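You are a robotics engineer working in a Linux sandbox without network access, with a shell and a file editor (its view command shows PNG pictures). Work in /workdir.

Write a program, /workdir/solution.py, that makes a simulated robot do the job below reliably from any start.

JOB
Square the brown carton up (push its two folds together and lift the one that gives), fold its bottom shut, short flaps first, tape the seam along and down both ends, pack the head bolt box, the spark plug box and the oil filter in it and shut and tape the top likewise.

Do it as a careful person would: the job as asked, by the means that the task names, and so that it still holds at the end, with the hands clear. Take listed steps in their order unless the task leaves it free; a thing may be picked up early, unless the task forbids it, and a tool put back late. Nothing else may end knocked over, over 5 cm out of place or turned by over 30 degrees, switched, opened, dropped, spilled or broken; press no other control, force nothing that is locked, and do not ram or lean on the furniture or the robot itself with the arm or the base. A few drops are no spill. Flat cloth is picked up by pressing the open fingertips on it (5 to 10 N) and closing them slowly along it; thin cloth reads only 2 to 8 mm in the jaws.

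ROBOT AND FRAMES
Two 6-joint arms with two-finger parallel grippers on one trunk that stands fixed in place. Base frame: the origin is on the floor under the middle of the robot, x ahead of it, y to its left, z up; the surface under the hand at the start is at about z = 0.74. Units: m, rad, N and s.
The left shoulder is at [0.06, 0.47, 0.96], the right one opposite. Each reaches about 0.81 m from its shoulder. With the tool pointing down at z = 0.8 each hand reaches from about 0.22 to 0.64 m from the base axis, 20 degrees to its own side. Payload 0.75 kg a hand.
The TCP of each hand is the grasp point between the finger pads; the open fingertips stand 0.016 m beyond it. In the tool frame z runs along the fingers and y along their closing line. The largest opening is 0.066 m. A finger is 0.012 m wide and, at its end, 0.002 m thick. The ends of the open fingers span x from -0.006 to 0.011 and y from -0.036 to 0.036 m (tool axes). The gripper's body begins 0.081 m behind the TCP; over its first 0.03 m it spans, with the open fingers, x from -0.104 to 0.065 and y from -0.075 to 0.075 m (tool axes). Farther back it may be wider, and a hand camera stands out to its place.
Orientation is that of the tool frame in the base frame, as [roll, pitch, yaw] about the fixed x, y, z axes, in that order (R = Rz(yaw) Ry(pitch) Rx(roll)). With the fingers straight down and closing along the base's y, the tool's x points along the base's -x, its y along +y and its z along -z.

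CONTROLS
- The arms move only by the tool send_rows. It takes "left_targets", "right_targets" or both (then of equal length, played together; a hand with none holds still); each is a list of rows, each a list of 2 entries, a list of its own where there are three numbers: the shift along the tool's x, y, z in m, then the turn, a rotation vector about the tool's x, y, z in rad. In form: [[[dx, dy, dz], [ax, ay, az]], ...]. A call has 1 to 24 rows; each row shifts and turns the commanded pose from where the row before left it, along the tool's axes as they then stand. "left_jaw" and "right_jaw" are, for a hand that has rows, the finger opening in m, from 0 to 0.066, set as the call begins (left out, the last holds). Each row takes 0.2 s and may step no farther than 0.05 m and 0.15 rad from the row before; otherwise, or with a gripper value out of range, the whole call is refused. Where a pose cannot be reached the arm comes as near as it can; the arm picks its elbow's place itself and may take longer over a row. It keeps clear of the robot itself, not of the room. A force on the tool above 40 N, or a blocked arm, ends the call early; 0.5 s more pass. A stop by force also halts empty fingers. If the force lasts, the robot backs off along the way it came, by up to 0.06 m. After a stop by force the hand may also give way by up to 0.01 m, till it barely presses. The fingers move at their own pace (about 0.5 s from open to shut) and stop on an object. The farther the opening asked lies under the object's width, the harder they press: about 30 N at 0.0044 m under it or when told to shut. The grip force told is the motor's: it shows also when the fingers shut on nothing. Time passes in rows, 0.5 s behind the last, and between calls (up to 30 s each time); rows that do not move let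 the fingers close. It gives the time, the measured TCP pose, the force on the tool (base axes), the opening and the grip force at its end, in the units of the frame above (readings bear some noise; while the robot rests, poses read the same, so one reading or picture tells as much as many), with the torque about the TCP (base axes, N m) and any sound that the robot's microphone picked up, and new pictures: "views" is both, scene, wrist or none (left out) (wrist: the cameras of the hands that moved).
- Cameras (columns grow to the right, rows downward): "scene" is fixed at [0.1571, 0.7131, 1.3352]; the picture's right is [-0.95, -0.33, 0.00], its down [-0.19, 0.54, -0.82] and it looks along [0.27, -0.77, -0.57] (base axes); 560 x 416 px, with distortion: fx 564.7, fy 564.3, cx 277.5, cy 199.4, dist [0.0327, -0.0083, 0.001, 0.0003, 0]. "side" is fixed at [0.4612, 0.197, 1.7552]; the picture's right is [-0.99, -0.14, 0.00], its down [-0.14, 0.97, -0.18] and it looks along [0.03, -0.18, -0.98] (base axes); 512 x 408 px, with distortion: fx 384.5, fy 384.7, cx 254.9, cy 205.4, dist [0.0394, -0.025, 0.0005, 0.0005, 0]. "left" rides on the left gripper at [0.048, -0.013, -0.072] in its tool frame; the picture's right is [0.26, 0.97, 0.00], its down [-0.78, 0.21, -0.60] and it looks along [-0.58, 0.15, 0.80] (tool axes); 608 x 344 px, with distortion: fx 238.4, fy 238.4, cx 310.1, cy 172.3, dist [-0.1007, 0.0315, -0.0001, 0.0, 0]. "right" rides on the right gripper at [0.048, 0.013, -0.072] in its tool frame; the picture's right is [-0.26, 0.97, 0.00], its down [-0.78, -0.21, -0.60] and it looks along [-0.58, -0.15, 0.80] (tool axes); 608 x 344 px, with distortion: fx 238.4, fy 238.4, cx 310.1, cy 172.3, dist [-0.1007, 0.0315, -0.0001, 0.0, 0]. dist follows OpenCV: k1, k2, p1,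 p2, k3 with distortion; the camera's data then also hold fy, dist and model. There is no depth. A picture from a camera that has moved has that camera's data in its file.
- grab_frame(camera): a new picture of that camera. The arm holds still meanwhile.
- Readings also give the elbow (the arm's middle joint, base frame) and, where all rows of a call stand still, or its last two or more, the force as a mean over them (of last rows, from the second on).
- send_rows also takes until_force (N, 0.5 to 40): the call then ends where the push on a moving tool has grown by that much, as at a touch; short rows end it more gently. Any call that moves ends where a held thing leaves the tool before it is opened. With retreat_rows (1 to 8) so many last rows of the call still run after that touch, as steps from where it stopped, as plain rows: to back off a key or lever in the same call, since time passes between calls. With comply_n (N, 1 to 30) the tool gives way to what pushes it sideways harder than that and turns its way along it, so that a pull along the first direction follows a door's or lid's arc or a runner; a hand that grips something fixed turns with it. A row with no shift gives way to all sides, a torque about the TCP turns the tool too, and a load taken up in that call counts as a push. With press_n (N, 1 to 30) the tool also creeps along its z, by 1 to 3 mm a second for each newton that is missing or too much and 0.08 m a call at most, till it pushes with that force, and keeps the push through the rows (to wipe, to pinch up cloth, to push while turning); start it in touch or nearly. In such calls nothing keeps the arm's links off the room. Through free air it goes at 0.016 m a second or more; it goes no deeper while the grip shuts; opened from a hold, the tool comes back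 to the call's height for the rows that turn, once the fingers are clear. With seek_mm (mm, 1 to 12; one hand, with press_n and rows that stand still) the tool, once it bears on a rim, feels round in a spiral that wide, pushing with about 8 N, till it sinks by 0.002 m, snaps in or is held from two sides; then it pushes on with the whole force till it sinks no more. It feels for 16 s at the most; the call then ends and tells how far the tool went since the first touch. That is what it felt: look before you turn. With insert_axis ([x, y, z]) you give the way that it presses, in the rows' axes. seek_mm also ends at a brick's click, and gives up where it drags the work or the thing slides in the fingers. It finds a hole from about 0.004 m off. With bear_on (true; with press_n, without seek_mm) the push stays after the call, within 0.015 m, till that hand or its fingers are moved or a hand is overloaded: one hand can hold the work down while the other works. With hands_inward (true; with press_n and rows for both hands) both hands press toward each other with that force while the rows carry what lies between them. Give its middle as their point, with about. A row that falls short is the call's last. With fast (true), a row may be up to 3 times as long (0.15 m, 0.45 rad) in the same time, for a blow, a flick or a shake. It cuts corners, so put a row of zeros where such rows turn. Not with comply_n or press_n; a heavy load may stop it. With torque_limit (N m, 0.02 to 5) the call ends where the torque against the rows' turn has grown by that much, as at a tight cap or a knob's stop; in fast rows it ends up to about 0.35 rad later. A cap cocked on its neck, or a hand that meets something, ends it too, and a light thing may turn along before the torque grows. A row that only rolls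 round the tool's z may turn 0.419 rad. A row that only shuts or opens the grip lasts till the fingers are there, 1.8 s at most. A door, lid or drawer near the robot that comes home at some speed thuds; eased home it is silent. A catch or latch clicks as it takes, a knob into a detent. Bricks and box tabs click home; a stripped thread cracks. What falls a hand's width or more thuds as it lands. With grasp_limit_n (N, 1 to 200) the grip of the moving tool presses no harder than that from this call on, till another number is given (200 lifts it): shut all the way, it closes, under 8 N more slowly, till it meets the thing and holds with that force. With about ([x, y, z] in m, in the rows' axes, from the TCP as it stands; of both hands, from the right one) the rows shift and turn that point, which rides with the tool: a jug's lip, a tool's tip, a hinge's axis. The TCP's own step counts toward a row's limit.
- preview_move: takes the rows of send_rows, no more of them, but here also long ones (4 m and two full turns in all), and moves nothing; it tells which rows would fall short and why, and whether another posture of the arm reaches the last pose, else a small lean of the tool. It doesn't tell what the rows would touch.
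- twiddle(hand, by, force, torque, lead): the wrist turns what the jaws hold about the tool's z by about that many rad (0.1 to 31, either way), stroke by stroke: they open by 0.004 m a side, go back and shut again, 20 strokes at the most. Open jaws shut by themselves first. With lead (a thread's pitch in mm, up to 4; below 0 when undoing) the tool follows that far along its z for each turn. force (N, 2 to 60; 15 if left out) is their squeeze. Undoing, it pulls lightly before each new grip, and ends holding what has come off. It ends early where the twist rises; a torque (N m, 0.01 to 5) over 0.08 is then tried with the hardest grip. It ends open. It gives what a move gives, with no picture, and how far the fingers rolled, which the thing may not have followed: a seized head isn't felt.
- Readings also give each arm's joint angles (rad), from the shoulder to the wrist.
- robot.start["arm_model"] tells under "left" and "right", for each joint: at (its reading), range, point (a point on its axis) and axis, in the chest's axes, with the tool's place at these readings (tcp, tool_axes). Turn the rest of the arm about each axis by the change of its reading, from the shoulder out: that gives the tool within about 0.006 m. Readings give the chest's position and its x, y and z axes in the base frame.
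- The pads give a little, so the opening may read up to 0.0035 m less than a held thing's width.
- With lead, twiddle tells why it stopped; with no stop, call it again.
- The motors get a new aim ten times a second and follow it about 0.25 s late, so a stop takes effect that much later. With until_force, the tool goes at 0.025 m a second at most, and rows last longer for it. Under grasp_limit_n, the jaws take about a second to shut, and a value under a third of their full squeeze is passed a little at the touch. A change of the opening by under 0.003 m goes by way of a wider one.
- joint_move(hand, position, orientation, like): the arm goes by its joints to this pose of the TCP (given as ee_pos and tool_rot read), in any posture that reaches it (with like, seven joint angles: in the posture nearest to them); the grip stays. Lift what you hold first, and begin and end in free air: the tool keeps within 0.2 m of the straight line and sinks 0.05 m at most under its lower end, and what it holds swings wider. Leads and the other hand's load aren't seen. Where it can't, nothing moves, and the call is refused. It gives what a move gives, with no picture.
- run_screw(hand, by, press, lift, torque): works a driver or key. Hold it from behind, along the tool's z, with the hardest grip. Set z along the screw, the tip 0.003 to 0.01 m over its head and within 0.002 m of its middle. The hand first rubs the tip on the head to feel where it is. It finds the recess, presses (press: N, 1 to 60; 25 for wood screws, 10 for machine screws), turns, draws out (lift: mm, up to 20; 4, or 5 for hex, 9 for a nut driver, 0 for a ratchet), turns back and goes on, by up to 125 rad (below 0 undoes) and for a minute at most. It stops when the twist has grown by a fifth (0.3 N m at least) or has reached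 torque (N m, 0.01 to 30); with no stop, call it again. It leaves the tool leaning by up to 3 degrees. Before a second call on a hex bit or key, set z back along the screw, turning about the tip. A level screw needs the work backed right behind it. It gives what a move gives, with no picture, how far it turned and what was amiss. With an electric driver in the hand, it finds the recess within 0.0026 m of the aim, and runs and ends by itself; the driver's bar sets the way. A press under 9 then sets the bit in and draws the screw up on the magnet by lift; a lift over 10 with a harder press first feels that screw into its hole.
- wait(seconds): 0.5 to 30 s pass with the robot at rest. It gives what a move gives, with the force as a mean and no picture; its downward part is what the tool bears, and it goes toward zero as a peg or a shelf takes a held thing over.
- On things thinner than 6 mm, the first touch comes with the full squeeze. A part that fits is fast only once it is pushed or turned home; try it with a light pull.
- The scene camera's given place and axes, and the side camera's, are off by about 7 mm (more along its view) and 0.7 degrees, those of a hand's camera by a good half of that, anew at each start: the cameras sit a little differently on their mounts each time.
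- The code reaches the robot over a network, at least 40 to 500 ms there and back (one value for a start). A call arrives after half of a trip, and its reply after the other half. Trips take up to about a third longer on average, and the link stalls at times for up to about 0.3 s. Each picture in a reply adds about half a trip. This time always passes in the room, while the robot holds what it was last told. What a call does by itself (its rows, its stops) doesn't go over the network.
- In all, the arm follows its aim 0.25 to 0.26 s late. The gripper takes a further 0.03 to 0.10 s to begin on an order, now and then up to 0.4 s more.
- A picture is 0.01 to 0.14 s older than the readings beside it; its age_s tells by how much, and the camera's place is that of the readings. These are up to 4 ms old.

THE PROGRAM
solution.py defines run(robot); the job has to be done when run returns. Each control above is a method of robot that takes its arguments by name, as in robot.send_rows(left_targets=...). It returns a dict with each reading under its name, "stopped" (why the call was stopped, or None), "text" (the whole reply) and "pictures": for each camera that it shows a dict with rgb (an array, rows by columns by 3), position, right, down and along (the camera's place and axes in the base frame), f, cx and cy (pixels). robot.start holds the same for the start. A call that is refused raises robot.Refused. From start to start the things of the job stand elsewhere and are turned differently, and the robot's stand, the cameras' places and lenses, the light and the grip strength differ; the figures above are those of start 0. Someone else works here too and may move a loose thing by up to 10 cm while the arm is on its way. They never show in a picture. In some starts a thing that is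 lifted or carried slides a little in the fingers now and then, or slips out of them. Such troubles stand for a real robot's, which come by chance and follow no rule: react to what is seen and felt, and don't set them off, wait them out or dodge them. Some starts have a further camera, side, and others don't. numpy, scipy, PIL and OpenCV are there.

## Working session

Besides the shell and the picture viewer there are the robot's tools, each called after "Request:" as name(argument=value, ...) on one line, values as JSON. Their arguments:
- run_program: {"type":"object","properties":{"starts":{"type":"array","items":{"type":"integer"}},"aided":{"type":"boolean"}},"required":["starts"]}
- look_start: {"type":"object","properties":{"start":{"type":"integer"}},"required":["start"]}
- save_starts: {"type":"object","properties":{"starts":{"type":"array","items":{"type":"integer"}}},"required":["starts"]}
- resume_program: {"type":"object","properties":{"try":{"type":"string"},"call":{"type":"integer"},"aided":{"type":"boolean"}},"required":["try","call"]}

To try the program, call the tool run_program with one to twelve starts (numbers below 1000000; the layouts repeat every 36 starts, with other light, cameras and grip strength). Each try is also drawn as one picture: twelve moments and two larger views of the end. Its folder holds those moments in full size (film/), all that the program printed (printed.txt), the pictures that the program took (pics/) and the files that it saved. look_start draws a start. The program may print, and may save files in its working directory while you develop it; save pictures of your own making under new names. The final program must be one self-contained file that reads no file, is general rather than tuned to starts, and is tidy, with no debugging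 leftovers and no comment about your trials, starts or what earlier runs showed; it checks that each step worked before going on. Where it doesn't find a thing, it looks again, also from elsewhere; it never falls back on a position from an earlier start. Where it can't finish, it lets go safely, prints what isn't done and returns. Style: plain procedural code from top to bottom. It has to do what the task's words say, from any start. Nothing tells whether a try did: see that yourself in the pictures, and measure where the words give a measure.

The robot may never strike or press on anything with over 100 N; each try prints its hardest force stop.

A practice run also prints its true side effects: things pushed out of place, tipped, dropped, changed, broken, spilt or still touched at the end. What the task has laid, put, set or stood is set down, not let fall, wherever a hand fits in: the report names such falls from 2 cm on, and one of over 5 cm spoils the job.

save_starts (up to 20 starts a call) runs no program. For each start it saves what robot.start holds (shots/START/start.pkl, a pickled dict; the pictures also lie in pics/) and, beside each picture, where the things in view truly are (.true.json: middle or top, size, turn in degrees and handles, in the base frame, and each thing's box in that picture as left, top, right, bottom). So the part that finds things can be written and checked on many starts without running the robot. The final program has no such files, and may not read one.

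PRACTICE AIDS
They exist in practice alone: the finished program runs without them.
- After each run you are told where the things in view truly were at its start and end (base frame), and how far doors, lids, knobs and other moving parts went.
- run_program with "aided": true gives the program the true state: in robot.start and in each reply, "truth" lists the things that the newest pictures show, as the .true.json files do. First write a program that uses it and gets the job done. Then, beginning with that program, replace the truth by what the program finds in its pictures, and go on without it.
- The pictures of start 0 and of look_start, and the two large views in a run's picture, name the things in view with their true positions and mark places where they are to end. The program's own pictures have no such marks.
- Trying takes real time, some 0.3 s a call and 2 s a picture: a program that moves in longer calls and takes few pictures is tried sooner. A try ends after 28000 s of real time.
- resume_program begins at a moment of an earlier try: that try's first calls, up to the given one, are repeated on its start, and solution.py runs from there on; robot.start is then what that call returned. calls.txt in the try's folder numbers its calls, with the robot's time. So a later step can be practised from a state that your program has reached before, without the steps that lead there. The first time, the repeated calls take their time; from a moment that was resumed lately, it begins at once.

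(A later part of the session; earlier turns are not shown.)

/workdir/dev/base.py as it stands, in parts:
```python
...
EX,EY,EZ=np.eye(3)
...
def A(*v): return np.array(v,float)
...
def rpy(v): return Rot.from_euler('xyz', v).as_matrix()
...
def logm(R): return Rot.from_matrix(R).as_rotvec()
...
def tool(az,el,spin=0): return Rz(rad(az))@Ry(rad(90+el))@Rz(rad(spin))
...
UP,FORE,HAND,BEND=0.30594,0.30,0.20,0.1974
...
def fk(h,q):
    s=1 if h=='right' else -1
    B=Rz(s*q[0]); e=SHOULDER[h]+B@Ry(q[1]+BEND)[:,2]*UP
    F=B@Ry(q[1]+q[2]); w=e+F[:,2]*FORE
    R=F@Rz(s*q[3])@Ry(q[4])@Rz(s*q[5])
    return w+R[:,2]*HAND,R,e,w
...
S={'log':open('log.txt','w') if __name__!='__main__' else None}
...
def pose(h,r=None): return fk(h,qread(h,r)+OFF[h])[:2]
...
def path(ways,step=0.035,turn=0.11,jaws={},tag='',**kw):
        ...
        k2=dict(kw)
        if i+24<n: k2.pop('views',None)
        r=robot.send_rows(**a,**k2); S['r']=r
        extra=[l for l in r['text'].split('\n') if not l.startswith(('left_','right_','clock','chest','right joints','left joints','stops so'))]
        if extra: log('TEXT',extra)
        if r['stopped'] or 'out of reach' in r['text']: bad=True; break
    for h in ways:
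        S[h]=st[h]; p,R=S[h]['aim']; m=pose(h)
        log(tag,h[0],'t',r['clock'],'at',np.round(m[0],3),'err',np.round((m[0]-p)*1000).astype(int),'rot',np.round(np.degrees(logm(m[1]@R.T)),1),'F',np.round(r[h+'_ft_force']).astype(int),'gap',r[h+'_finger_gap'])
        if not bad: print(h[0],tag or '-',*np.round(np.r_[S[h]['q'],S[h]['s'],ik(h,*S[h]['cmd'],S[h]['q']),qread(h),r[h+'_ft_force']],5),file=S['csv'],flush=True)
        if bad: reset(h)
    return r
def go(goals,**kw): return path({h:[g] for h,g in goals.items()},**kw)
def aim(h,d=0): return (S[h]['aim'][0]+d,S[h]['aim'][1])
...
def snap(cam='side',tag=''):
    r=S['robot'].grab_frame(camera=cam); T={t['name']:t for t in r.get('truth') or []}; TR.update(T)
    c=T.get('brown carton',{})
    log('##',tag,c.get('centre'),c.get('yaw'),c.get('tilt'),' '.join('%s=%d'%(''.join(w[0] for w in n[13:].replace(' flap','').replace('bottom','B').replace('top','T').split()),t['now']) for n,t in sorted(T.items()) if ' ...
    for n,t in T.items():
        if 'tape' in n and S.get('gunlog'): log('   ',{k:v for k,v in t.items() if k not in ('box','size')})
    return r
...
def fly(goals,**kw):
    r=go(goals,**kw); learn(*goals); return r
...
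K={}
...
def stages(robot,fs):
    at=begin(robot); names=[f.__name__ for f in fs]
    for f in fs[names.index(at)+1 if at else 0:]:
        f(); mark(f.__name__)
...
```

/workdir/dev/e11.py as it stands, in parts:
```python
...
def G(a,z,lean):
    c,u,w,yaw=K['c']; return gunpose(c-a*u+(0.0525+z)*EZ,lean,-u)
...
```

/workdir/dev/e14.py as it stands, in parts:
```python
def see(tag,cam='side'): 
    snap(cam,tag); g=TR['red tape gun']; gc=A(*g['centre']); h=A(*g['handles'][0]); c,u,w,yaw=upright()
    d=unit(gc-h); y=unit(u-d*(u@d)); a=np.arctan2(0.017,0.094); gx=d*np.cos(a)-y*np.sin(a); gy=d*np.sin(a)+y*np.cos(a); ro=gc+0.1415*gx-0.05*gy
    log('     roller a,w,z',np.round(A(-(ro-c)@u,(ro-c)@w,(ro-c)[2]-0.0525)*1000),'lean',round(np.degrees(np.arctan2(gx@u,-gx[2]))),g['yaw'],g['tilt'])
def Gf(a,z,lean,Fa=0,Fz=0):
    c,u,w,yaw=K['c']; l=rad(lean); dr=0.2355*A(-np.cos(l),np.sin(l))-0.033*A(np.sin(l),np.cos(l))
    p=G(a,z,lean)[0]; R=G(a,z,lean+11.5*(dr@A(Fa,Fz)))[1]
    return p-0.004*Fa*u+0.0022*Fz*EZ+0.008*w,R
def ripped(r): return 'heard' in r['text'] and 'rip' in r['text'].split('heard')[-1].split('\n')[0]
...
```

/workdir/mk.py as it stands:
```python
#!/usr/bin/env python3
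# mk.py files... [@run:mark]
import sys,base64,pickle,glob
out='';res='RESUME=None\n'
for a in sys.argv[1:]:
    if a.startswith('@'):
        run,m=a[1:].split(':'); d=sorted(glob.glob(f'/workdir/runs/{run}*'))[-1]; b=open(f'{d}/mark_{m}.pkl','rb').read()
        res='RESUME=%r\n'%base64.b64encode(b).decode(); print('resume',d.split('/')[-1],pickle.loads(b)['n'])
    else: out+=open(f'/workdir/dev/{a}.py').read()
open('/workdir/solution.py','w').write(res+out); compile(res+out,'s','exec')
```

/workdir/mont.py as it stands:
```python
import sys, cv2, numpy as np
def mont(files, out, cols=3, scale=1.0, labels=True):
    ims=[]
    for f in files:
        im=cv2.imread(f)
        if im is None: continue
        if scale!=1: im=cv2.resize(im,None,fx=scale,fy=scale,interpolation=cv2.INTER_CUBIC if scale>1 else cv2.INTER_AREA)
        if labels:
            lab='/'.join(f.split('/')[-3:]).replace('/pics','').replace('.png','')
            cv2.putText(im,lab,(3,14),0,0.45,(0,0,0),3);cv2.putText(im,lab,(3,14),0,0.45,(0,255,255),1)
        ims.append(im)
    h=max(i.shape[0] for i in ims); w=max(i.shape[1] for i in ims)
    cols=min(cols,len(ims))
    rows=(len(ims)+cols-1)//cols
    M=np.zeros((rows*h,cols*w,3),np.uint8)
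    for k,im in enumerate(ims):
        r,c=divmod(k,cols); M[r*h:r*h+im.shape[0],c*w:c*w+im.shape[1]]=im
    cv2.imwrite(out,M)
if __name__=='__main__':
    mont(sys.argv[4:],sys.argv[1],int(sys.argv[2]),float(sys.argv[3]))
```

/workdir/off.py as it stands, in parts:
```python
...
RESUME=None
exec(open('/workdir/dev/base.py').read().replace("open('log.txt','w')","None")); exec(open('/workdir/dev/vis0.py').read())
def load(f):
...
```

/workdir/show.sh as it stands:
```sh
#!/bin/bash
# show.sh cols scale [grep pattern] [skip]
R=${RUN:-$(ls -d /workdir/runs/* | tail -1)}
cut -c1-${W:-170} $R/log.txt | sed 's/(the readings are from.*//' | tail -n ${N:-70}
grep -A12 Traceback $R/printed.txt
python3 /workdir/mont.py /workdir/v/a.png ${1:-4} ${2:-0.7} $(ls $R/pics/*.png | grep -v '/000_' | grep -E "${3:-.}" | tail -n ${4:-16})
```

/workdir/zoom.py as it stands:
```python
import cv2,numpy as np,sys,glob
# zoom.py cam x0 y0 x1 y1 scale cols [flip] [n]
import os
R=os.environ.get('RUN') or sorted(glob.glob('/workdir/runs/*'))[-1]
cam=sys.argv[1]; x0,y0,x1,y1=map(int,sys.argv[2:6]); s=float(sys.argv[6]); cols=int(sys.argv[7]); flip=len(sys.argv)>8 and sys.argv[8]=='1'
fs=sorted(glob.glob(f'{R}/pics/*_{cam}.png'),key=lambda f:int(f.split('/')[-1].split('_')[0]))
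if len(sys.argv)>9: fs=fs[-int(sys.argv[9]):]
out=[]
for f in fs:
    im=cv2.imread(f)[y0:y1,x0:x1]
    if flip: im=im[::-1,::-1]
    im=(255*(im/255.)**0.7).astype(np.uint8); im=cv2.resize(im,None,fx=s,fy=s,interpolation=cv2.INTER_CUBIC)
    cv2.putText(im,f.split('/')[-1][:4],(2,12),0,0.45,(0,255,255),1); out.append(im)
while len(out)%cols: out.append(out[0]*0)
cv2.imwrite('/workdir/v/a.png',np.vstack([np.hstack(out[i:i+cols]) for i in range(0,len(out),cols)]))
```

View /workdir/v/a.png

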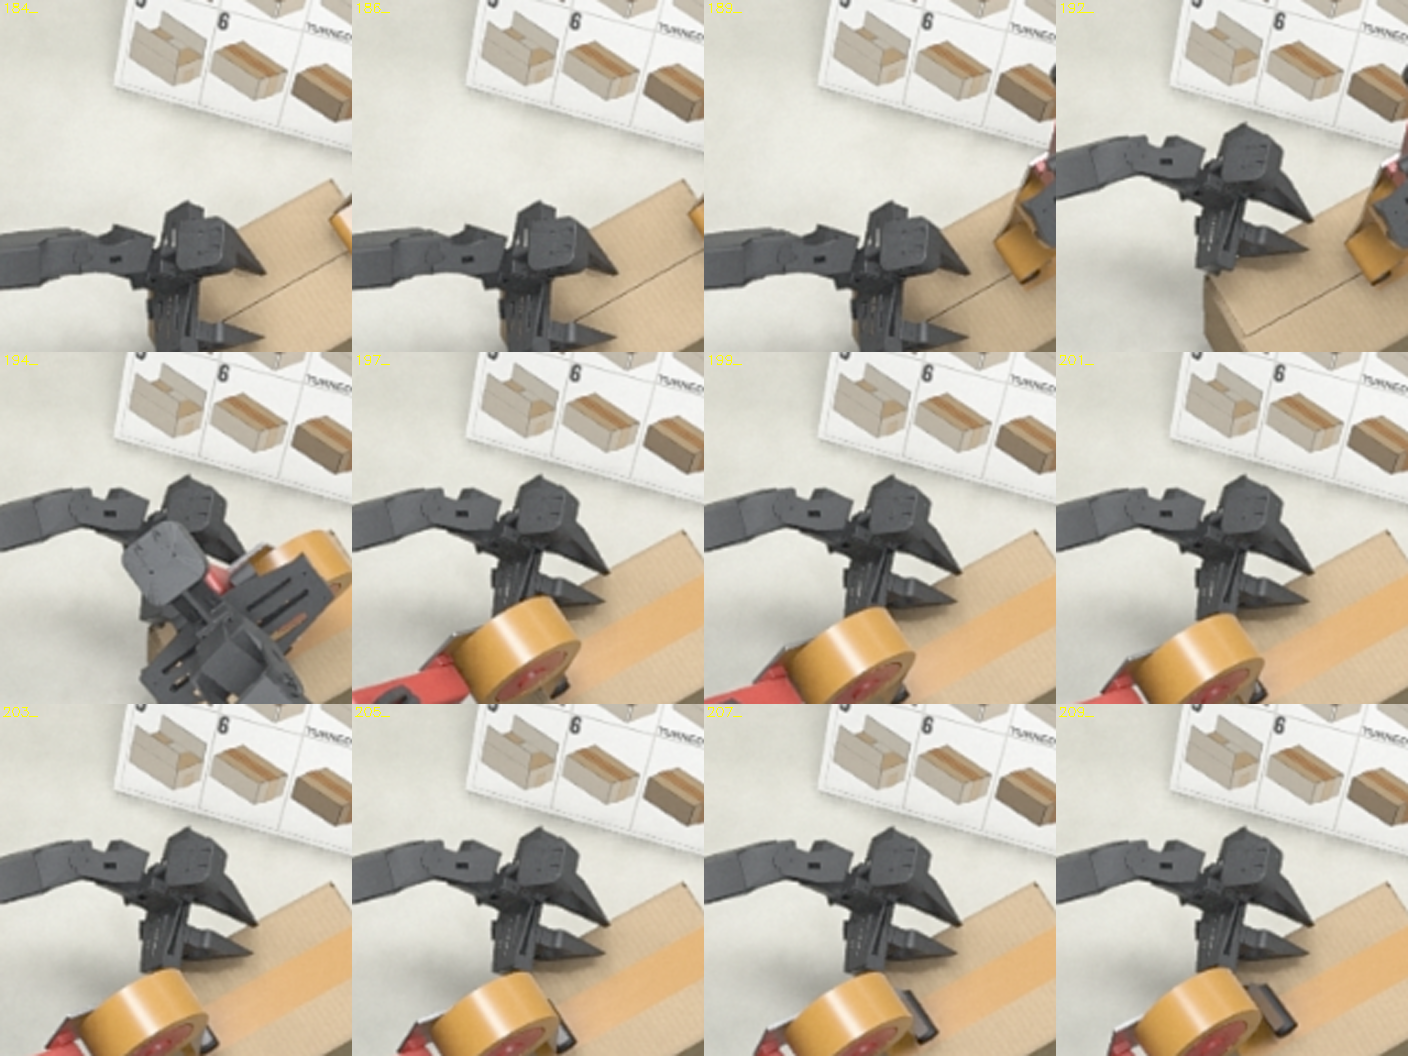

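```bash
cd /workdir; cat > dev/e15.py <<'E'
def down():
    N=K['N']
    go({'right':Gf(0.13,r0,52,1,-N*0.8)},step=0.005); see('edge')
    go({'right':Gf(0.155,0.0,55)},step=0.005); see('off')
    go({'right':Gf(0.14,-0.04,58)},step=0.008); see('low')
    go({'right':Gf(0.114+r0,-0.04,58,-N)},step=0.005); see('press')
    go({'right':Gf(0.114+r0,-0.065,58,-N,-1)},step=0.005); see('down')
    go({'right':Gf(0.114+r0+0.02,-0.06,58)},step=0.008); see('free')
    go({'right':Gf(0.114+r0+0.03,0.02,45)},step=0.015); see('away')
    go({'right':Gf(0.114+r0+0.0,0.08,25)},step=0.015); see('away')
    fly({'left':aim('left',0.09*EZ)},step=0.015)
    c,u,w,yaw=K['c']; e=c-0.114*u+0.03*EZ; R=tool(-85,30); fly({'left':(e-0.17*R[:,2]+0.02*w,R)},jaws={'left':0.066}); see('watch','left'); snap('scene')
def run(robot): stages(robot,[side,down])
E
python3 mk.py base e9 e11 e14 e15 @049:side
```

```text
resume 049_start24 159
```

Request:
resume_program(try="049_start24", call=159, aided=true)

```text
start 24: the program ran to its end; ended at 279 s after 20 calls; force stops 0; side effects: tape gun is still touched; picture: runs/050_start24/film.png
truly, at the start (base frame, m): brown carton middle [0.418, -0.036, 0.742], turned -90.0 degrees; head bolt box middle [0.532, 0.33, 0.763], turned -78.0 degrees; brown carton inside top [0.373, -0.036, 0.818], turned -90.0 degrees; spark plug box middle [0.454, 0.313, 0.761], turned -78.0 degrees; oil filter middle [0.376, 0.297, 0.775], turned -78.0 degrees; order board middle [0.449, 0.312, 0.749], turned -78.0 degrees; brown carton left bottom flap middle [0.333, -0.001, 0.748], turned to 0.0 degrees (shut 90.0, open 0.0); brown carton front bottom flap middle [0.329, -0.036, 0.742], turned to 0.0 degrees (shut 90.0, open 0.0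); brown carton left wall middle [0.418, -0.001, 0.748], turned to 2.0 degrees (shut 90.0, open 0.0); brown carton back bottom flap middle [0.329, -0.186, 0.751], turned to 0.0 degrees (shut 90.0, open 0.0); brown carton back wall middle [0.418, -0.186, 0.751], turned to 178.0 degrees (shut 90.0, open 0.0); brown carton left top flap middle [0.503, -0.001, 0.748], turned to 0.0 degrees (shut 90.0, open 0.0); brown carton front top flap middle [0.507, -0.036, 0.742], turned to 0.0 degrees (shut 90.0, open 0.0); brown carton back top flap middle [0.507, -0.186, 0.751], turned to 0.0 degrees (shut 90.0, open 0.0); red tape gun middle [0.448, -0.42, 0.769], turned 0.0 degrees
truly, at the end (base frame, m): brown carton middle [0.352, -0.209, 0.866], turned -42.0 degrees; head bolt box middle [0.532, 0.33, 0.763], turned -78.0 degrees; brown carton inside top [0.404, -0.152, 0.911], turned -42.0 degrees; spark plug box middle [0.454, 0.313, 0.761], turned -78.0 degrees; oil filter middle [0.376, 0.297, 0.775], turned -78.0 degrees; red tape gun middle [0.307, -0.051, 1.141], turned -25.0 degrees; brown carton left wall middle [0.324, -0.078, 0.866], turned to 87.4 degrees (shut 90.0, open 0.0); brown carton left bottom flap middle [0.351, -0.105, 0.909], turned to 96.3 degrees (shut 90.0, open 0.0); brown carton back bottom flap middle [0.435, -0.128, 0.917], turned to 90.3 degrees (shut 90.0, open 0.0); brown carton back wall middle [0.461, -0.099, 0.866], turned to 92.6 degrees (shut 90.0, open 0.0); brown carton left top flap middle [0.324, -0.078, 0.782], turned to -0.0 degrees (shut 90.0, open 0.0); brown carton front bottom flap middle [0.378, -0.18, 0.917], turned to 90.4 degrees (shut 90.0, open 0.0); brown carton back top flap middle [0.46, -0.1, 0.778], turned to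 1.3 degrees (shut 90.0, open 0.0); brown carton right bottom flap middle [0.462, -0.203, 0.913], turned to 90.8 degrees (shut 90.0, open 0.0); brown carton front top flap middle [0.352, -0.209, 0.778], turned to -0.2 degrees (shut 90.0, open 0.0); order board middle [0.449, 0.312, 0.749], turned -78.0 degrees
truly, parts that move: brown carton left bottom flap turns from 90 (shut) to 0 (open) degrees: 0 at the start, 0 to 96.4 on the way, 96.3 at the end; brown carton front bottom flap turns from 90 (shut) to 0 (open) degrees: 0 at the start, 0 to 90.5 on the way, 90.4 at the end; brown carton left wall turns from 90 (shut) to 0 (open) degrees: 2 at the start, 2 to 87.5 on the way, 87.4 at the end; brown carton back bottom flap turns from 90 (shut) to 0 (open) degrees: 0 at the start, 0 to 90.4 on the way, 90.3 at the end; brown carton back wall turns from 90 (shut) to 0 (open) degrees: 178 at the start, 92.5 to 178 on the way, 92.6 at the end; brown carton left top flap turns from 90 (shut) to 0 (open) degrees: 0 at the start, 0 to 0 on the way, -0 at the end; brown carton front top flap turns from 90 (shut) to 0 (open) degrees: 0 at the start, -0.3 to 0.4 on the way, -0.2 at the end; brown carton back top flap turns from 90 (shut) to 0 (open) degrees: 0 at the start, 0 to 1.6 on the way, 1.3 at the end
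```

```bash
cd /workdir; N=200 W=110 ./show.sh 4 0.6 side 8 | sed 's/ bB=.*//'; python3 zoom.py left 160 0 460 240 3 1 1
```

```text
TEXT ['heard: rip']
 r t 258.3 at [0.178 0.051 1.097] err [ 1 -2 -4] rot [ 0.2  2.  -0. ] F [  2 -18 -10] gap 0.0221
## edge [0.353, -0.209, 0.866] -43.0 90
     roller a,w,z [173.  12. -36.] lean 38 -39.0 90
 r t 260.5 at [0.156 0.072 1.081] err [ 1 -2 -5] rot [-0.1  1.9 -0.2] F [  4 -22 -10] gap 0.0221
## off [0.353, -0.209, 0.866] -43.0 90
     roller a,w,z [163.  19. -21.] lean 50 -40.0 90
 r t 262.8 at [0.163 0.067 1.031] err [ 3 -2 -5] rot [-0.1  2.1 -0.2] F [-2  3  1] gap 0.0221
## low [0.353, -0.209, 0.866] -43.0 90
     roller a,w,z [145.  19. -62.] lean 53 -40.0 89
 r t 264.9 at [0.174 0.053 1.037] err [-8  3  1] rot [3.9 3.  0.3] F [-7 22 -4] gap 0.0235
## press [0.353, -0.209, 0.866] -43.0 90
     roller a,w,z [128.   9. -57.] lean 52 -39.0 93
 r t 266.9 at [0.176 0.051 1.008] err [-6  1 -1] rot [ 2.2  1.9 -0.1] F [-5  7  2] gap 0.0235
## down [0.354, -0.209, 0.866] -43.0 90
     roller a,w,z [128.   2. -88.] lean 52 -41.0 94
TEXT ['heard: snap']
 r t 268.8 at [0.158 0.071 1.011] err [ 3 -3 -4] rot [ 0.1  1.7 -0.3] F [  3 -18  -7] gap 0.0235
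## free [0.354, -0.209, 0.866] -43.0 90
     roller a,w,z [164.  -0. -93.] lean 49 -42.0 92
 r t 271.6 at [0.179 0.051 1.133] err [ 1 -3 -3] rot [0.  1.4 0.1] F [  0  -1 -11] gap 0.0232
## away [0.354, -0.209, 0.866] -43.0 90
     roller a,w,z [180.   0.  -5.] lean 36 -42.0 91
 r t 274.5 at [ 0.257 -0.021  1.236] err [ 0 -3  0] rot [0.3 0.8 0.6] F [  0   0 -10] gap 0.0227
## away [0.354, -0.209, 0.866] -43.0 90
     roller a,w,z [150.  24.  72.] lean 18 -26.0 94
 l t 276.7 at [ 0.449 -0.091  0.964] err [ -1   2 -14] rot [1.7 0.6 0. ] F [-1  1 -6] gap 0.03
 l t 278.8 at [0.324 0.08  0.987] err [ 1 -3  6] rot [-0.4 -0.6 -0.1] F [ 6 -7 -2] gap 0.0659
## watch [0.352, -0.209, 0.866] -42.0 90
     roller a,w,z [149.  28.  74.] lean 17 -25.0 94
##  [0.352, -0.209, 0.866] -42.0 90
MARK down 179
```

View /workdir/v/a.png

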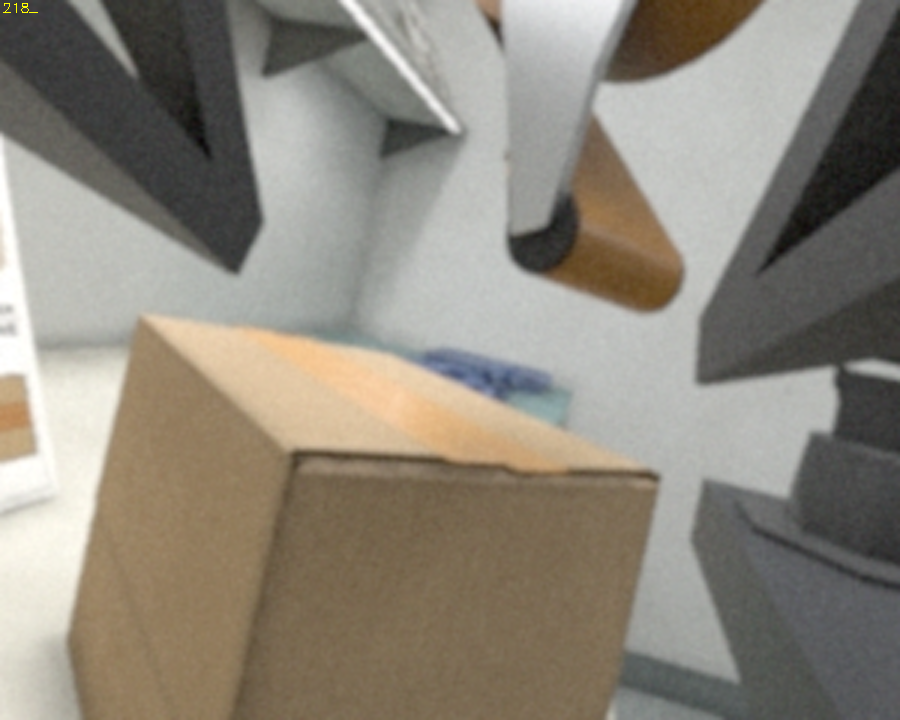

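```bash
cd /workdir; python3 - <<'E'
s=open('/workdir/dev/e14.py').read()
s=s.replace("g['yaw'],g['tilt'])\n","g['yaw'],g['tilt'])\n    return A(-(ro-c)@u,(ro-c)@w,(ro-c)[2]-0.0525)\n")
open('/workdir/dev/e14.py','w').write(s)
E
cat > dev/e15.py <<'E'
def down():
    N=K['N']; c,u,w,yaw=K['c']; L=70
    def put(a,z,dw=0,**k):
        p,R=G(a,z,L); return go({'right':(p+dw*w,R)},step=0.005,**k)
    go({'right':Gf(0.13,r0,55,1,-N*0.4)},step=0.005); see('edge')
    a,z=0.14,0.005; put(a,z); m=see('off'); dw=-m[1]; a+=0.135-m[0]; z+=-0.008-m[2]; put(a,z,dw); m=see('fix')
    for k in range(7):
        a-=0.012; z+=-0.008-m[2]-0.008; dw-=0.5*m[1]; r=put(a,z,dw); m=see(k)
        if ripped(r): break
    for k in range(4):
        z-=0.015; r=put(a,z,dw); m=see('down')
    K['azw']=a,z,dw
def off():
    a,z,dw=K['azw']; c,u,w,yaw=K['c']
    go({'right':G(0.16,-0.05,68)},step=0.008); see('free')
    go({'right':Gf(0.114+r0+0.03,0.02,45)},step=0.015); see('away')
    go({'right':Gf(0.114+r0+0.0,0.08,25)},step=0.015); see('away')
    fly({'left':aim('left',0.09*EZ)},step=0.015)
    e=c-0.114*u+0.03*EZ; R=tool(-85,30); fly({'left':(e-0.17*R[:,2]+0.02*w,R)},jaws={'left':0.066}); see('watch','left'); snap('scene')
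def run(robot): stages(robot,[side,down,off])
E
python3 mk.py base e9 e11 e14 e15 @049:side
```

```text
resume 049_start24 159
```

Request:
resume_program(try="049_start24", call=159, aided=true)

```text
start 24: the program ran to its end; ended at 289 s after 30 calls; force stops 0; side effects: tape gun is still touched; picture: runs/051_start24/film.png
truly, at the start (base frame, m): brown carton middle [0.418, -0.036, 0.742], turned -90.0 degrees; head bolt box middle [0.532, 0.33, 0.763], turned -78.0 degrees; brown carton inside top [0.373, -0.036, 0.818], turned -90.0 degrees; spark plug box middle [0.454, 0.313, 0.761], turned -78.0 degrees; oil filter middle [0.376, 0.297, 0.775], turned -78.0 degrees; order board middle [0.449, 0.312, 0.749], turned -78.0 degrees; brown carton left bottom flap middle [0.333, -0.001, 0.748], turned to 0.0 degrees (shut 90.0, open 0.0); brown carton front bottom flap middle [0.329, -0.036, 0.742], turned to 0.0 degrees (shut 90.0, open 0.0); brown carton left wall middle [0.418, -0.001, 0.748], turned to 2.0 degrees (shut 90.0, open 0.0); brown carton back bottom flap middle [0.329, -0.186, 0.751], turned to 0.0 degrees (shut 90.0, open 0.0); brown carton back wall middle [0.418, -0.186, 0.751], turned to 178.0 degrees (shut 90.0, open 0.0); brown carton left top flap middle [0.503, -0.001, 0.748], turned to 0.0 degrees (shut 90.0, open 0.0); brown carton front top flap middle [0.507, -0.036, 0.742], turned to 0.0 degrees (shut 90.0, open 0.0); brown carton back top flap middle [0.507, -0.186, 0.751], turned to 0.0 degrees (shut 90.0, open 0.0); red tape gun middle [0.448, -0.42, 0.769], turned 0.0 degrees
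truly, at the end (base frame, m): brown carton middle [0.379, -0.231, 0.866], turned -37.0 degrees; head bolt box middle [0.532, 0.33, 0.763], turned -78.0 degrees; brown carton inside top [0.425, -0.17, 0.911], turned -37.0 degrees; spark plug box middle [0.454, 0.313, 0.761], turned -78.0 degrees; oil filter middle [0.376, 0.297, 0.775], turned -78.0 degrees; red tape gun middle [0.304, -0.061, 1.144], turned -44.0 degrees; brown carton left wall middle [0.337, -0.105, 0.866], turned to 87.5 degrees (shut 90.0, open 0.0); brown carton left bottom flap middle [0.367, -0.129, 0.909], turned to 96.3 degrees (shut 90.0, open 0.0); brown carton back bottom flap middle [0.453, -0.143, 0.917], turned to 90.3 degrees (shut 90.0, open 0.0); brown carton back wall middle [0.476, -0.112, 0.866], turned to 92.5 degrees (shut 90.0, open 0.0); brown carton left top flap middle [0.337, -0.105, 0.782], turned to -0.0 degrees (shut 90.0, open 0.0); brown carton front bottom flap middle [0.402, -0.201, 0.917], turned to 90.4 degrees (shut 90.0, open 0.0); brown carton back top flap middle [0.475, -0.113, 0.778], turned to 1.9 degrees (shut 90.0, open 0.0); brown carton right bottom flap middle [0.487, -0.214, 0.913], turned to 90.6 degrees (shut 90.0, open 0.0); order board middle [0.449, 0.312, 0.749], turned -78.0 degrees; brown carton front top flap middle [0.379, -0.231, 0.778], turned to -0.3 degrees (shut 90.0, open 0.0)
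truly, parts that move: brown carton left bottom flap turns from 90 (shut) to 0 (open) degrees: 0 at the start, 0 to 96.3 on the way, 96.3 at the end; brown carton front bottom flap turns from 90 (shut) to 0 (open) degrees: 0 at the start, 0 to 90.5 on the way, 90.4 at the end; brown carton left wall turns from 90 (shut) to 0 (open) degrees: 2 at the start, 2 to 87.5 on the way, 87.5 at the end; brown carton back bottom flap turns from 90 (shut) to 0 (open) degrees: 0 at the start, 0 to 90.4 on the way, 90.3 at the end; brown carton back wall turns from 90 (shut) to 0 (open) degrees: 178 at the start, 92.5 to 178 on the way, 92.5 at the end; brown carton left top flap turns from 90 (shut) to 0 (open) degrees: 0 at the start, 0 to 0 on the way, -0 at the end; brown carton front top flap turns from 90 (shut) to 0 (open) degrees: 0 at the start, -0.3 to 0 on the way, -0.3 at the end; brown carton back top flap turns from 90 (shut) to 0 (open) degrees: 0 at the start, 0 to 2.5 on the way, 1.9 at the end
```

```bash
cd /workdir; N=200 W=110 ./show.sh 4 0.6 side 8 | sed 's/ bB=.*//'; python3 zoom.py left 160 0 460 240 2 1 1
```

```text
TEXT ['heard: rip']
 r t 258.7 at [0.172 0.058 1.09 ] err [ 1 -2 -4] rot [-0.1  2.  -0.3] F [  3 -19 -10] gap 0.0221
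## edge [0.353, -0.209, 0.866] -43.0 90
     roller a,w,z [160.  11. -27.] lean 44 -40.0 90
 r t 262.7 at [0.136 0.081 1.031] err [ 2 -2 -6] rot [-0.1  2.1 -0.5] F [  6 -23  -6] gap 0.0221
## off [0.353, -0.209, 0.866] -43.0 90
     roller a,w,z [142.  15. -20.] lean 65 -40.0 89
 r t 264.6 at [0.132 0.066 1.045] err [ 3  0 -4] rot [-0.5  1.8 -0.3] F [-5 22 -3] gap 0.0221
## fix [0.353, -0.209, 0.866] -43.0 90
     roller a,w,z [135.   2.  -6.] lean 65 -40.0 89
 r t 266.2 at [0.135 0.058 1.044] err [-2  0  5] rot [0.6 1.7 0.5] F [-10  24   1] gap 0.0221
## 0 [0.353, -0.209, 0.866] -43.0 90
     roller a,w,z [129.   4.  -9.] lean 64 -39.0 89
 r t 267.7 at [0.135 0.05  1.043] err [-9  2 11] rot [1.  1.4 1.6] F [-12  24   5] gap 0.0219
## 1 [0.359, -0.214, 0.866] -41.0 90
     roller a,w,z [126.  -3.  -9.] lean 65 -39.0 90
TEXT ['heard: rip']
 r t 269.2 at [0.142 0.044 1.036] err [-13   2  11] rot [0.9 1.4 2.1] F [-14  23   6] gap 0.0219
## 2 [0.369, -0.225, 0.866] -38.0 90
     roller a,w,z [126. -26.  -9.] lean 66 -41.0 90
 r t 270.6 at [0.143 0.044 1.021] err [-12   3  11] rot [-0.2  0.6  2.3] F [-13  12  10] gap 0.0216
## down [0.378, -0.229, 0.866] -37.0 90
     roller a,w,z [127. -39.  -6.] lean 71 -41.0 90
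 r t 272.1 at [0.154 0.041 0.993] err [-1 -1 -2] rot [ 0.5  1.9 -0.1] F [-5  5  1] gap 0.0219
## down [0.379, -0.231, 0.866] -37.0 90
     roller a,w,z [130. -42. -52.] lean 65 -43.0 89
 r t 273.6 at [0.154 0.04  0.979] err [-1 -1 -1] rot [ 0.9  1.9 -0.1] F [-5  7  2] gap 0.0219
## down [0.379, -0.231, 0.866] -37.0 90
     roller a,w,z [129. -42. -68.] lean 65 -43.0 89
 r t 275.0 at [0.154 0.041 0.963] err [-1 -1 -2] rot [ 0.8  1.7 -0.2] F [-4  6  1] gap 0.0219
## down [0.379, -0.231, 0.866] -37.0 90
     roller a,w,z [129. -39. -83.] lean 66 -43.0 89
MARK down 179
 r t 277.7 at [0.125 0.092 0.984] err [ 4 -1 -6] rot [-0.5  1.7 -0.4] F [  6 -23  -5] gap 0.0219
## free [0.379, -0.231, 0.866] -37.0 90
     roller a,w,z [186. -16. -66.] lean 64 -44.0 88
 r t 280.9 at [0.18  0.051 1.133] err [ 2 -2 -2] rot [-0.1  1.6  0.1] F [  0  -1 -10] gap 0.0219
## away [0.379, -0.231, 0.866] -37.0 90
     roller a,w,z [189.   3.   7.] lean 40 -44.0 89
 r t 283.8 at [ 0.257 -0.021  1.237] err [ 0 -3  1] rot [0.1 0.9 0.4] F [  0   0 -10] gap 0.0219
## away [0.379, -0.231, 0.866] -37.0 90
     roller a,w,z [163.   3.  74.] lean 21 -44.0 89
 l t 286.1 at [ 0.449 -0.091  0.964] err [ -1   2 -14] rot [1.8 0.8 0.1] F [-2  1 -6] gap 0.03
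 l t 288.4 at [0.323 0.08  0.987] err [ 1 -3  6] rot [-0.7 -1.  -0.2] F [ 7 -8 -3] gap 0.0659
## watch [0.379, -0.231, 0.866] -37.0 90
     roller a,w,z [163.   5.  76.] lean 20 -44.0 89
##  [0.379, -0.231, 0.866] -37.0 90
MARK off 189
```

View /workdir/v/a.png

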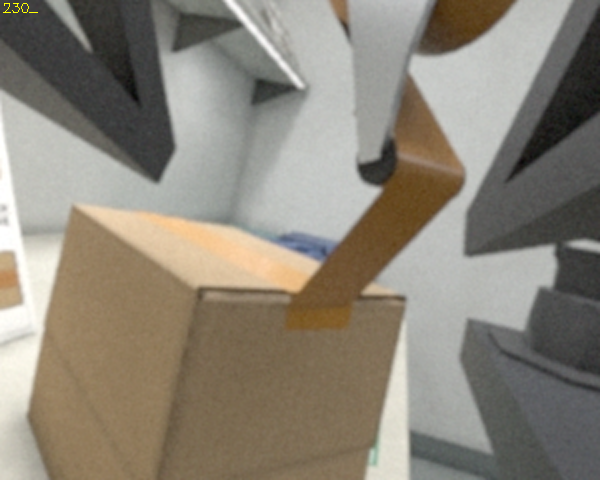

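```bash
cd /workdir; cat > an5.py <<'E'
import sys,glob,numpy as np
sys.argv=['x']; src=open('dev/base.py').read(); exec(src)
def jac(h,q):
    p,R=fk(h,q)[:2]; J=np.zeros((6,6))
    for i in range(6):
        d=q.copy(); d[i]+=1e-6; p2,R2=fk(h,d)[:2]; J[:3,i]=(p2-p)/1e-6; J[3:,i]=logm(R2@R.T)/1e-6
    return J
rows=[]
for f in sorted(glob.glob('runs/0[2-5]*/q.txt')):
    for l in open(f):
        t=l.split(); v=np.array(t[-27:],float); rows.append((t[0],f[5:8],v))
for hh in 'lr':
    h='left' if hh=='l' else 'right'; X=[];Y=[];Q=[]
    for a,run,v in rows:
        if a!=hh: continue
        qc,q,F=v[12:18],v[18:24],v[24:27]
        if abs(q[4])<0.3: continue
        M=np.linalg.inv(jac(h,q).T)[:3]
        X.append(np.c_[M*(q-qc),M[:,1]*np.sin(q[1]+BEND),M[:,2]*np.sin(q[1]+q[2])]); Y.append(F)
    X=np.vstack(X);Y=np.concatenate(Y); wt=np.ones(len(Y))
    for it in range(10):
        k=np.linalg.lstsq(X*wt[:,None],Y*wt,rcond=None)[0]; e=X@k-Y; wt=1/np.sqrt(1+(e/1.5)**2)
    print(h,len(Y)//3,k.round(2),np.median(abs(e)).round(2),e.std().round(2))
E
python3 an5.py
```

```text
left 150 [153.01  63.95  84.24 -59.98 -54.71  29.72  -3.01  -1.31] 2.73 5.96
right 287 [ 77.22  76.5   95.75 -68.76  16.54   7.35  -2.13  -0.59] 2.17 5.19
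```

```bash
cd /workdir; python3 - <<'E'
s=open('/workdir/dev/base.py').read()
s=s.replace("'gap',r[h+'_finger_gap'])","'gap',r[h+'_finger_gap'],'M',np.round(moment(h),2))")
s=s.replace("def go(goals","def moment(h):\n    r=S['r']; return A(*r[h+'_wrist_torque'])+np.cross(HAND*rpy(r[h+'_tool_rot'])[:,2],r[h+'_ft_force'])\ndef go(goals")
open('/workdir/dev/base.py','w').write(s)
s=open('/workdir/dev/e14.py').read()
s=s.replace("g['yaw'],g['tilt'])\n","g['yaw'],g['tilt'],'Mw %.2f Mt %.2f Mz %.2f'%(moment('right')@w,-moment('right')@u,moment('right')[2]),'left',np.round((pose('left')[0]-aim('left')[0])*1000))\n")
open('/workdir/dev/e14.py','w').write(s)
E
cat > dev/e15.py <<'E'
def down():
    N=K['N']; c,u,w,yaw=K['c']; L=68
    def put(a,z,dw=0,**k):
        p,R=G(a,z,L); return go({'right':(p+dw*w,R)},step=0.005,**k)
    go({'left':aim('left',-0.015*EZ)},step=0.005); see('top')
    go({'right':Gf(0.13,r0,55,1,-N*0.4)},step=0.005); see('edge')
    a,z=0.14,-0.005; put(a,z); m=see('off'); dw=-m[1]; a+=0.135-m[0]; z+=-0.03-m[2]; put(a,z,dw); m=see('fix')
    for k in range(12):
        a-=0.006; r=put(a,z,dw); m=see(k)
        if ripped(r): break
    for k in range(4):
        z-=0.010; r=put(a,z,dw); m=see('down')
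    K['azw']=a,z,dw
def off():
    a,z,dw=K['azw']; c,u,w,yaw=K['c']
    go({'right':G(0.16,-0.05,68)},step=0.008); see('free')
    go({'right':Gf(0.114+r0+0.03,0.02,45)},step=0.015); see('away')
    go({'right':Gf(0.114+r0+0.0,0.08,25)},step=0.015); see('away')
    fly({'left':aim('left',0.11*EZ)},step=0.015)
    e=c-0.114*u+0.03*EZ; R=tool(-85,30); fly({'left':(e-0.17*R[:,2]+0.02*w,R)},jaws={'left':0.066}); see('watch','left'); snap('scene')
def run(robot): stages(robot,[side,down,off])
E
python3 mk.py base e9 e11 e14 e15 @049:side
```

```text
resume 049_start24 159
```

Request:
resume_program(try="049_start24", call=159, aided=true)

```text
start 24: the program ran to its end; ended at 286 s after 30 calls; force stops 0; side effects: tape gun is still touched; picture: runs/052_start24/film.png
truly, at the start (base frame, m): brown carton middle [0.418, -0.036, 0.742], turned -90.0 degrees; head bolt box middle [0.532, 0.33, 0.763], turned -78.0 degrees; brown carton inside top [0.373, -0.036, 0.818], turned -90.0 degrees; spark plug box middle [0.454, 0.313, 0.761], turned -78.0 degrees; oil filter middle [0.376, 0.297, 0.775], turned -78.0 degrees; order board middle [0.449, 0.312, 0.749], turned -78.0 degrees; brown carton left bottom flap middle [0.333, -0.001, 0.748], turned to 0.0 degrees (shut 90.0, open 0.0); brown carton front bottom flap middle [0.329, -0.036, 0.742], turned to 0.0 degrees (shut 90.0, open 0.0); brown carton left wall middle [0.418, -0.001, 0.748], turned to 2.0 degrees (shut 90.0, open 0.0); brown carton back bottom flap middle [0.329, -0.186, 0.751], turned to 0.0 degrees (shut 90.0, open 0.0); brown carton back wall middle [0.418, -0.186, 0.751], turned to 178.0 degrees (shut 90.0, open 0.0); brown carton left top flap middle [0.503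, -0.001, 0.748], turned to 0.0 degrees (shut 90.0, open 0.0); brown carton front top flap middle [0.507, -0.036, 0.742], turned to 0.0 degrees (shut 90.0, open 0.0); brown carton back top flap middle [0.507, -0.186, 0.751], turned to 0.0 degrees (shut 90.0, open 0.0); red tape gun middle [0.448, -0.42, 0.769], turned 0.0 degrees
truly, at the end (base frame, m): brown carton middle [0.353, -0.209, 0.866], turned -43.0 degrees; head bolt box middle [0.532, 0.33, 0.763], turned -78.0 degrees; brown carton inside top [0.405, -0.153, 0.911], turned -43.0 degrees; spark plug box middle [0.454, 0.313, 0.761], turned -78.0 degrees; oil filter middle [0.376, 0.297, 0.775], turned -78.0 degrees; red tape gun middle [0.305, -0.057, 1.142], turned -36.0 degrees; brown carton left wall middle [0.326, -0.079, 0.866], turned to 87.4 degrees (shut 90.0, open 0.0); brown carton left bottom flap middle [0.352, -0.106, 0.909], turned to 96.3 degrees (shut 90.0, open 0.0); brown carton back bottom flap middle [0.436, -0.129, 0.917], turned to 90.3 degrees (shut 90.0, open 0.0); brown carton back wall middle [0.462, -0.101, 0.866], turned to 92.6 degrees (shut 90.0, open 0.0); brown carton left top flap middle [0.326, -0.079, 0.782], turned to -0.0 degrees (shut 90.0, open 0.0); brown carton front bottom flap middle [0.379, -0.181, 0.917], turned to 90.4 degrees (shut 90.0, open 0.0); brown carton back top flap middle [0.462, -0.101, 0.778], turned to 1.5 degrees (shut 90.0, open 0.0); brown carton right bottom flap middle [0.463, -0.204, 0.913], turned to 90.8 degrees (shut 90.0, open 0.0); brown carton front top flap middle [0.353, -0.209, 0.778], turned to -0.3 degrees (shut 90.0, open 0.0); order board middle [0.449, 0.312, 0.749], turned -78.0 degrees
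truly, parts that move: brown carton left bottom flap turns from 90 (shut) to 0 (open) degrees: 0 at the start, 0 to 96.3 on the way, 96.3 at the end; brown carton front bottom flap turns from 90 (shut) to 0 (open) degrees: 0 at the start, 0 to 90.5 on the way, 90.4 at the end; brown carton left wall turns from 90 (shut) to 0 (open) degrees: 2 at the start, 2 to 87.4 on the way, 87.4 at the end; brown carton back bottom flap turns from 90 (shut) to 0 (open) degrees: 0 at the start, 0 to 90.4 on the way, 90.3 at the end; brown carton back wall turns from 90 (shut) to 0 (open) degrees: 178 at the start, 92.6 to 178 on the way, 92.6 at the end; brown carton left top flap turns from 90 (shut) to 0 (open) degrees: 0 at the start, 0 to 0 on the way, -0 at the end; brown carton front top flap turns from 90 (shut) to 0 (open) degrees: 0 at the start, -0.3 to 0 on the way, -0.3 at the end; brown carton back top flap turns from 90 (shut) to 0 (open) degrees: 0 at the start, 0 to 1.5 on the way, 1.5 at the end
```

```bash
cd /workdir; N=200 W=130 ./show.sh 4 0.6 side 8 | sed 's/ bB=.*//; s/ M \[.*//; s/ at \[[^]]*\]//'; python3 zoom.py left 160 0 460 240 2 1 1
```

```text
 l t 257.3 err [ 5 -8 66] rot [-5.2 -2.   1.5] F [ 2 -1 32] gap 0.03
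## top [0.353, -0.209, 0.866] -43.0 90
     roller a,w,z [95. 20. 13.] lean 49 -39.0 91 Mw -2.53 Mt 0.67 Mz -2.03 left [ 5. -8. 66.]
TEXT ['heard: rip']
 r t 260.1 err [ 1 -2 -4] rot [-0.1  2.2 -0.1] F [  4 -20 -11] gap 0.0221
## edge [0.353, -0.209, 0.866] -43.0 90
     roller a,w,z [161.  15. -29.] lean 44 -40.0 90 Mw 0.19 Mt 2.73 Mz -3.29 left [ 5. -8. 66.]
 r t 264.0 err [ 2 -2 -5] rot [-0.3  2.1 -0.6] F [  4 -22  -7] gap 0.0221
## off [0.353, -0.209, 0.866] -43.0 90
     roller a,w,z [142.  13. -29.] lean 63 -40.0 89 Mw 0.54 Mt 1.78 Mz -3.94 left [ 5. -8. 66.]
 r t 265.4 err [ 4 -1 -4] rot [-0.3  1.7 -0.5] F [-4 23 -4] gap 0.0221
## fix [0.353, -0.209, 0.866] -43.0 90
     roller a,w,z [135.   5. -29.] lean 63 -40.0 89 Mw 1.99 Mt -0.38 Mz 4.29 left [ 5. -8. 66.]
 r t 266.8 err [ 3 -2 -4] rot [-0.1  2.1 -0.5] F [-5 20 -4] gap 0.0221
## 0 [0.353, -0.209, 0.866] -43.0 90
     roller a,w,z [129.   4. -29.] lean 63 -40.0 89 Mw 2.04 Mt -0.15 Mz 3.59 left [ 5. -8. 66.]
TEXT ['heard: rip']
 r t 268.1 err [ 0 -1 -1] rot [ 1.   2.  -0.3] F [-7 22 -2] gap 0.0221
## 1 [0.353, -0.209, 0.866] -43.0 90
     roller a,w,z [129.   2. -30.] lean 62 -40.0 90 Mw 2.21 Mt -0.39 Mz 3.98 left [ 5. -8. 66.]
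TEXT ['heard: rip']
 r t 269.4 err [ 0 -1 -2] rot [ 0.9  2.  -0. ] F [-5  7  1] gap 0.0221
## down [0.353, -0.209, 0.866] -43.0 90
     roller a,w,z [129.   5. -41.] lean 61 -40.0 90 Mw 1.04 Mt -0.17 Mz 1.12 left [ 6. -8. 66.]
 r t 270.7 err [ 0 -1 -2] rot [ 0.9  2.  -0.2] F [-5  6  1] gap 0.0221
## down [0.353, -0.209, 0.866] -43.0 90
     roller a,w,z [129.   5. -51.] lean 61 -40.0 90 Mw 0.86 Mt -0.18 Mz 0.85 left [ 6. -8. 66.]
 r t 271.9 err [ 0 -1 -2] rot [ 0.9  1.9 -0.1] F [-4  6  1] gap 0.0221
## down [0.353, -0.209, 0.866] -43.0 90
     roller a,w,z [129.   2. -62.] lean 62 -40.0 90 Mw 0.85 Mt -0.23 Mz 0.93 left [ 6. -8. 66.]
 r t 273.2 err [ 0  0 -3] rot [ 0.8  1.9 -0.1] F [-3  7  1] gap 0.0221
## down [0.353, -0.209, 0.866] -43.0 90
     roller a,w,z [129.   2. -72.] lean 62 -40.0 90 Mw 0.87 Mt -0.28 Mz 1.06 left [ 6. -8. 66.]
MARK down 179
 r t 275.3 err [ 4  0 -6] rot [-0.4  2.  -0.3] F [  6 -23  -5] gap 0.0221
## free [0.353, -0.209, 0.866] -43.0 90
     roller a,w,z [164.  11. -76.] lean 62 -41.0 89 Mw 0.23 Mt 1.54 Mz -4.12 left [ 6. -9. 66.]
 r t 278.4 err [ 2 -2 -3] rot [-0.   1.7  0.1] F [ 1  2 -9] gap 0.0221
## away [0.353, -0.209, 0.866] -43.0 90
     roller a,w,z [169.  12.   1.] lean 39 -40.0 90 Mw 1.43 Mt 0.80 Mz 0.41 left [ 6. -9. 66.]
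TEXT ['heard: snap']
 r t 281.3 err [ 0 -3  0] rot [0.2 1.  0.6] F [ -1   0 -10] gap 0.0221
## away [0.353, -0.209, 0.866] -43.0 90
     roller a,w,z [144.   9.  72.] lean 19 -37.0 91 Mw 0.99 Mt 1.21 Mz 0.08 left [ 6. -9. 66.]
 l t 283.9 err [ -2   2 -15] rot [ 1.8  1.  -0.2] F [-2  2 -6] gap 0.03
 l t 286.0 err [ 1 -2  5] rot [-0.1 -0.7  0. ] F [ 8 -8 -1] gap 0.0659
## watch [0.353, -0.209, 0.866] -43.0 90
     roller a,w,z [143.   9.  74.] lean 19 -36.0 91 Mw 1.11 Mt 0.58 Mz 0.52 left [ 1. -2.  5.]
##  [0.353, -0.209, 0.866] -43.0 90
MARK off 189
```

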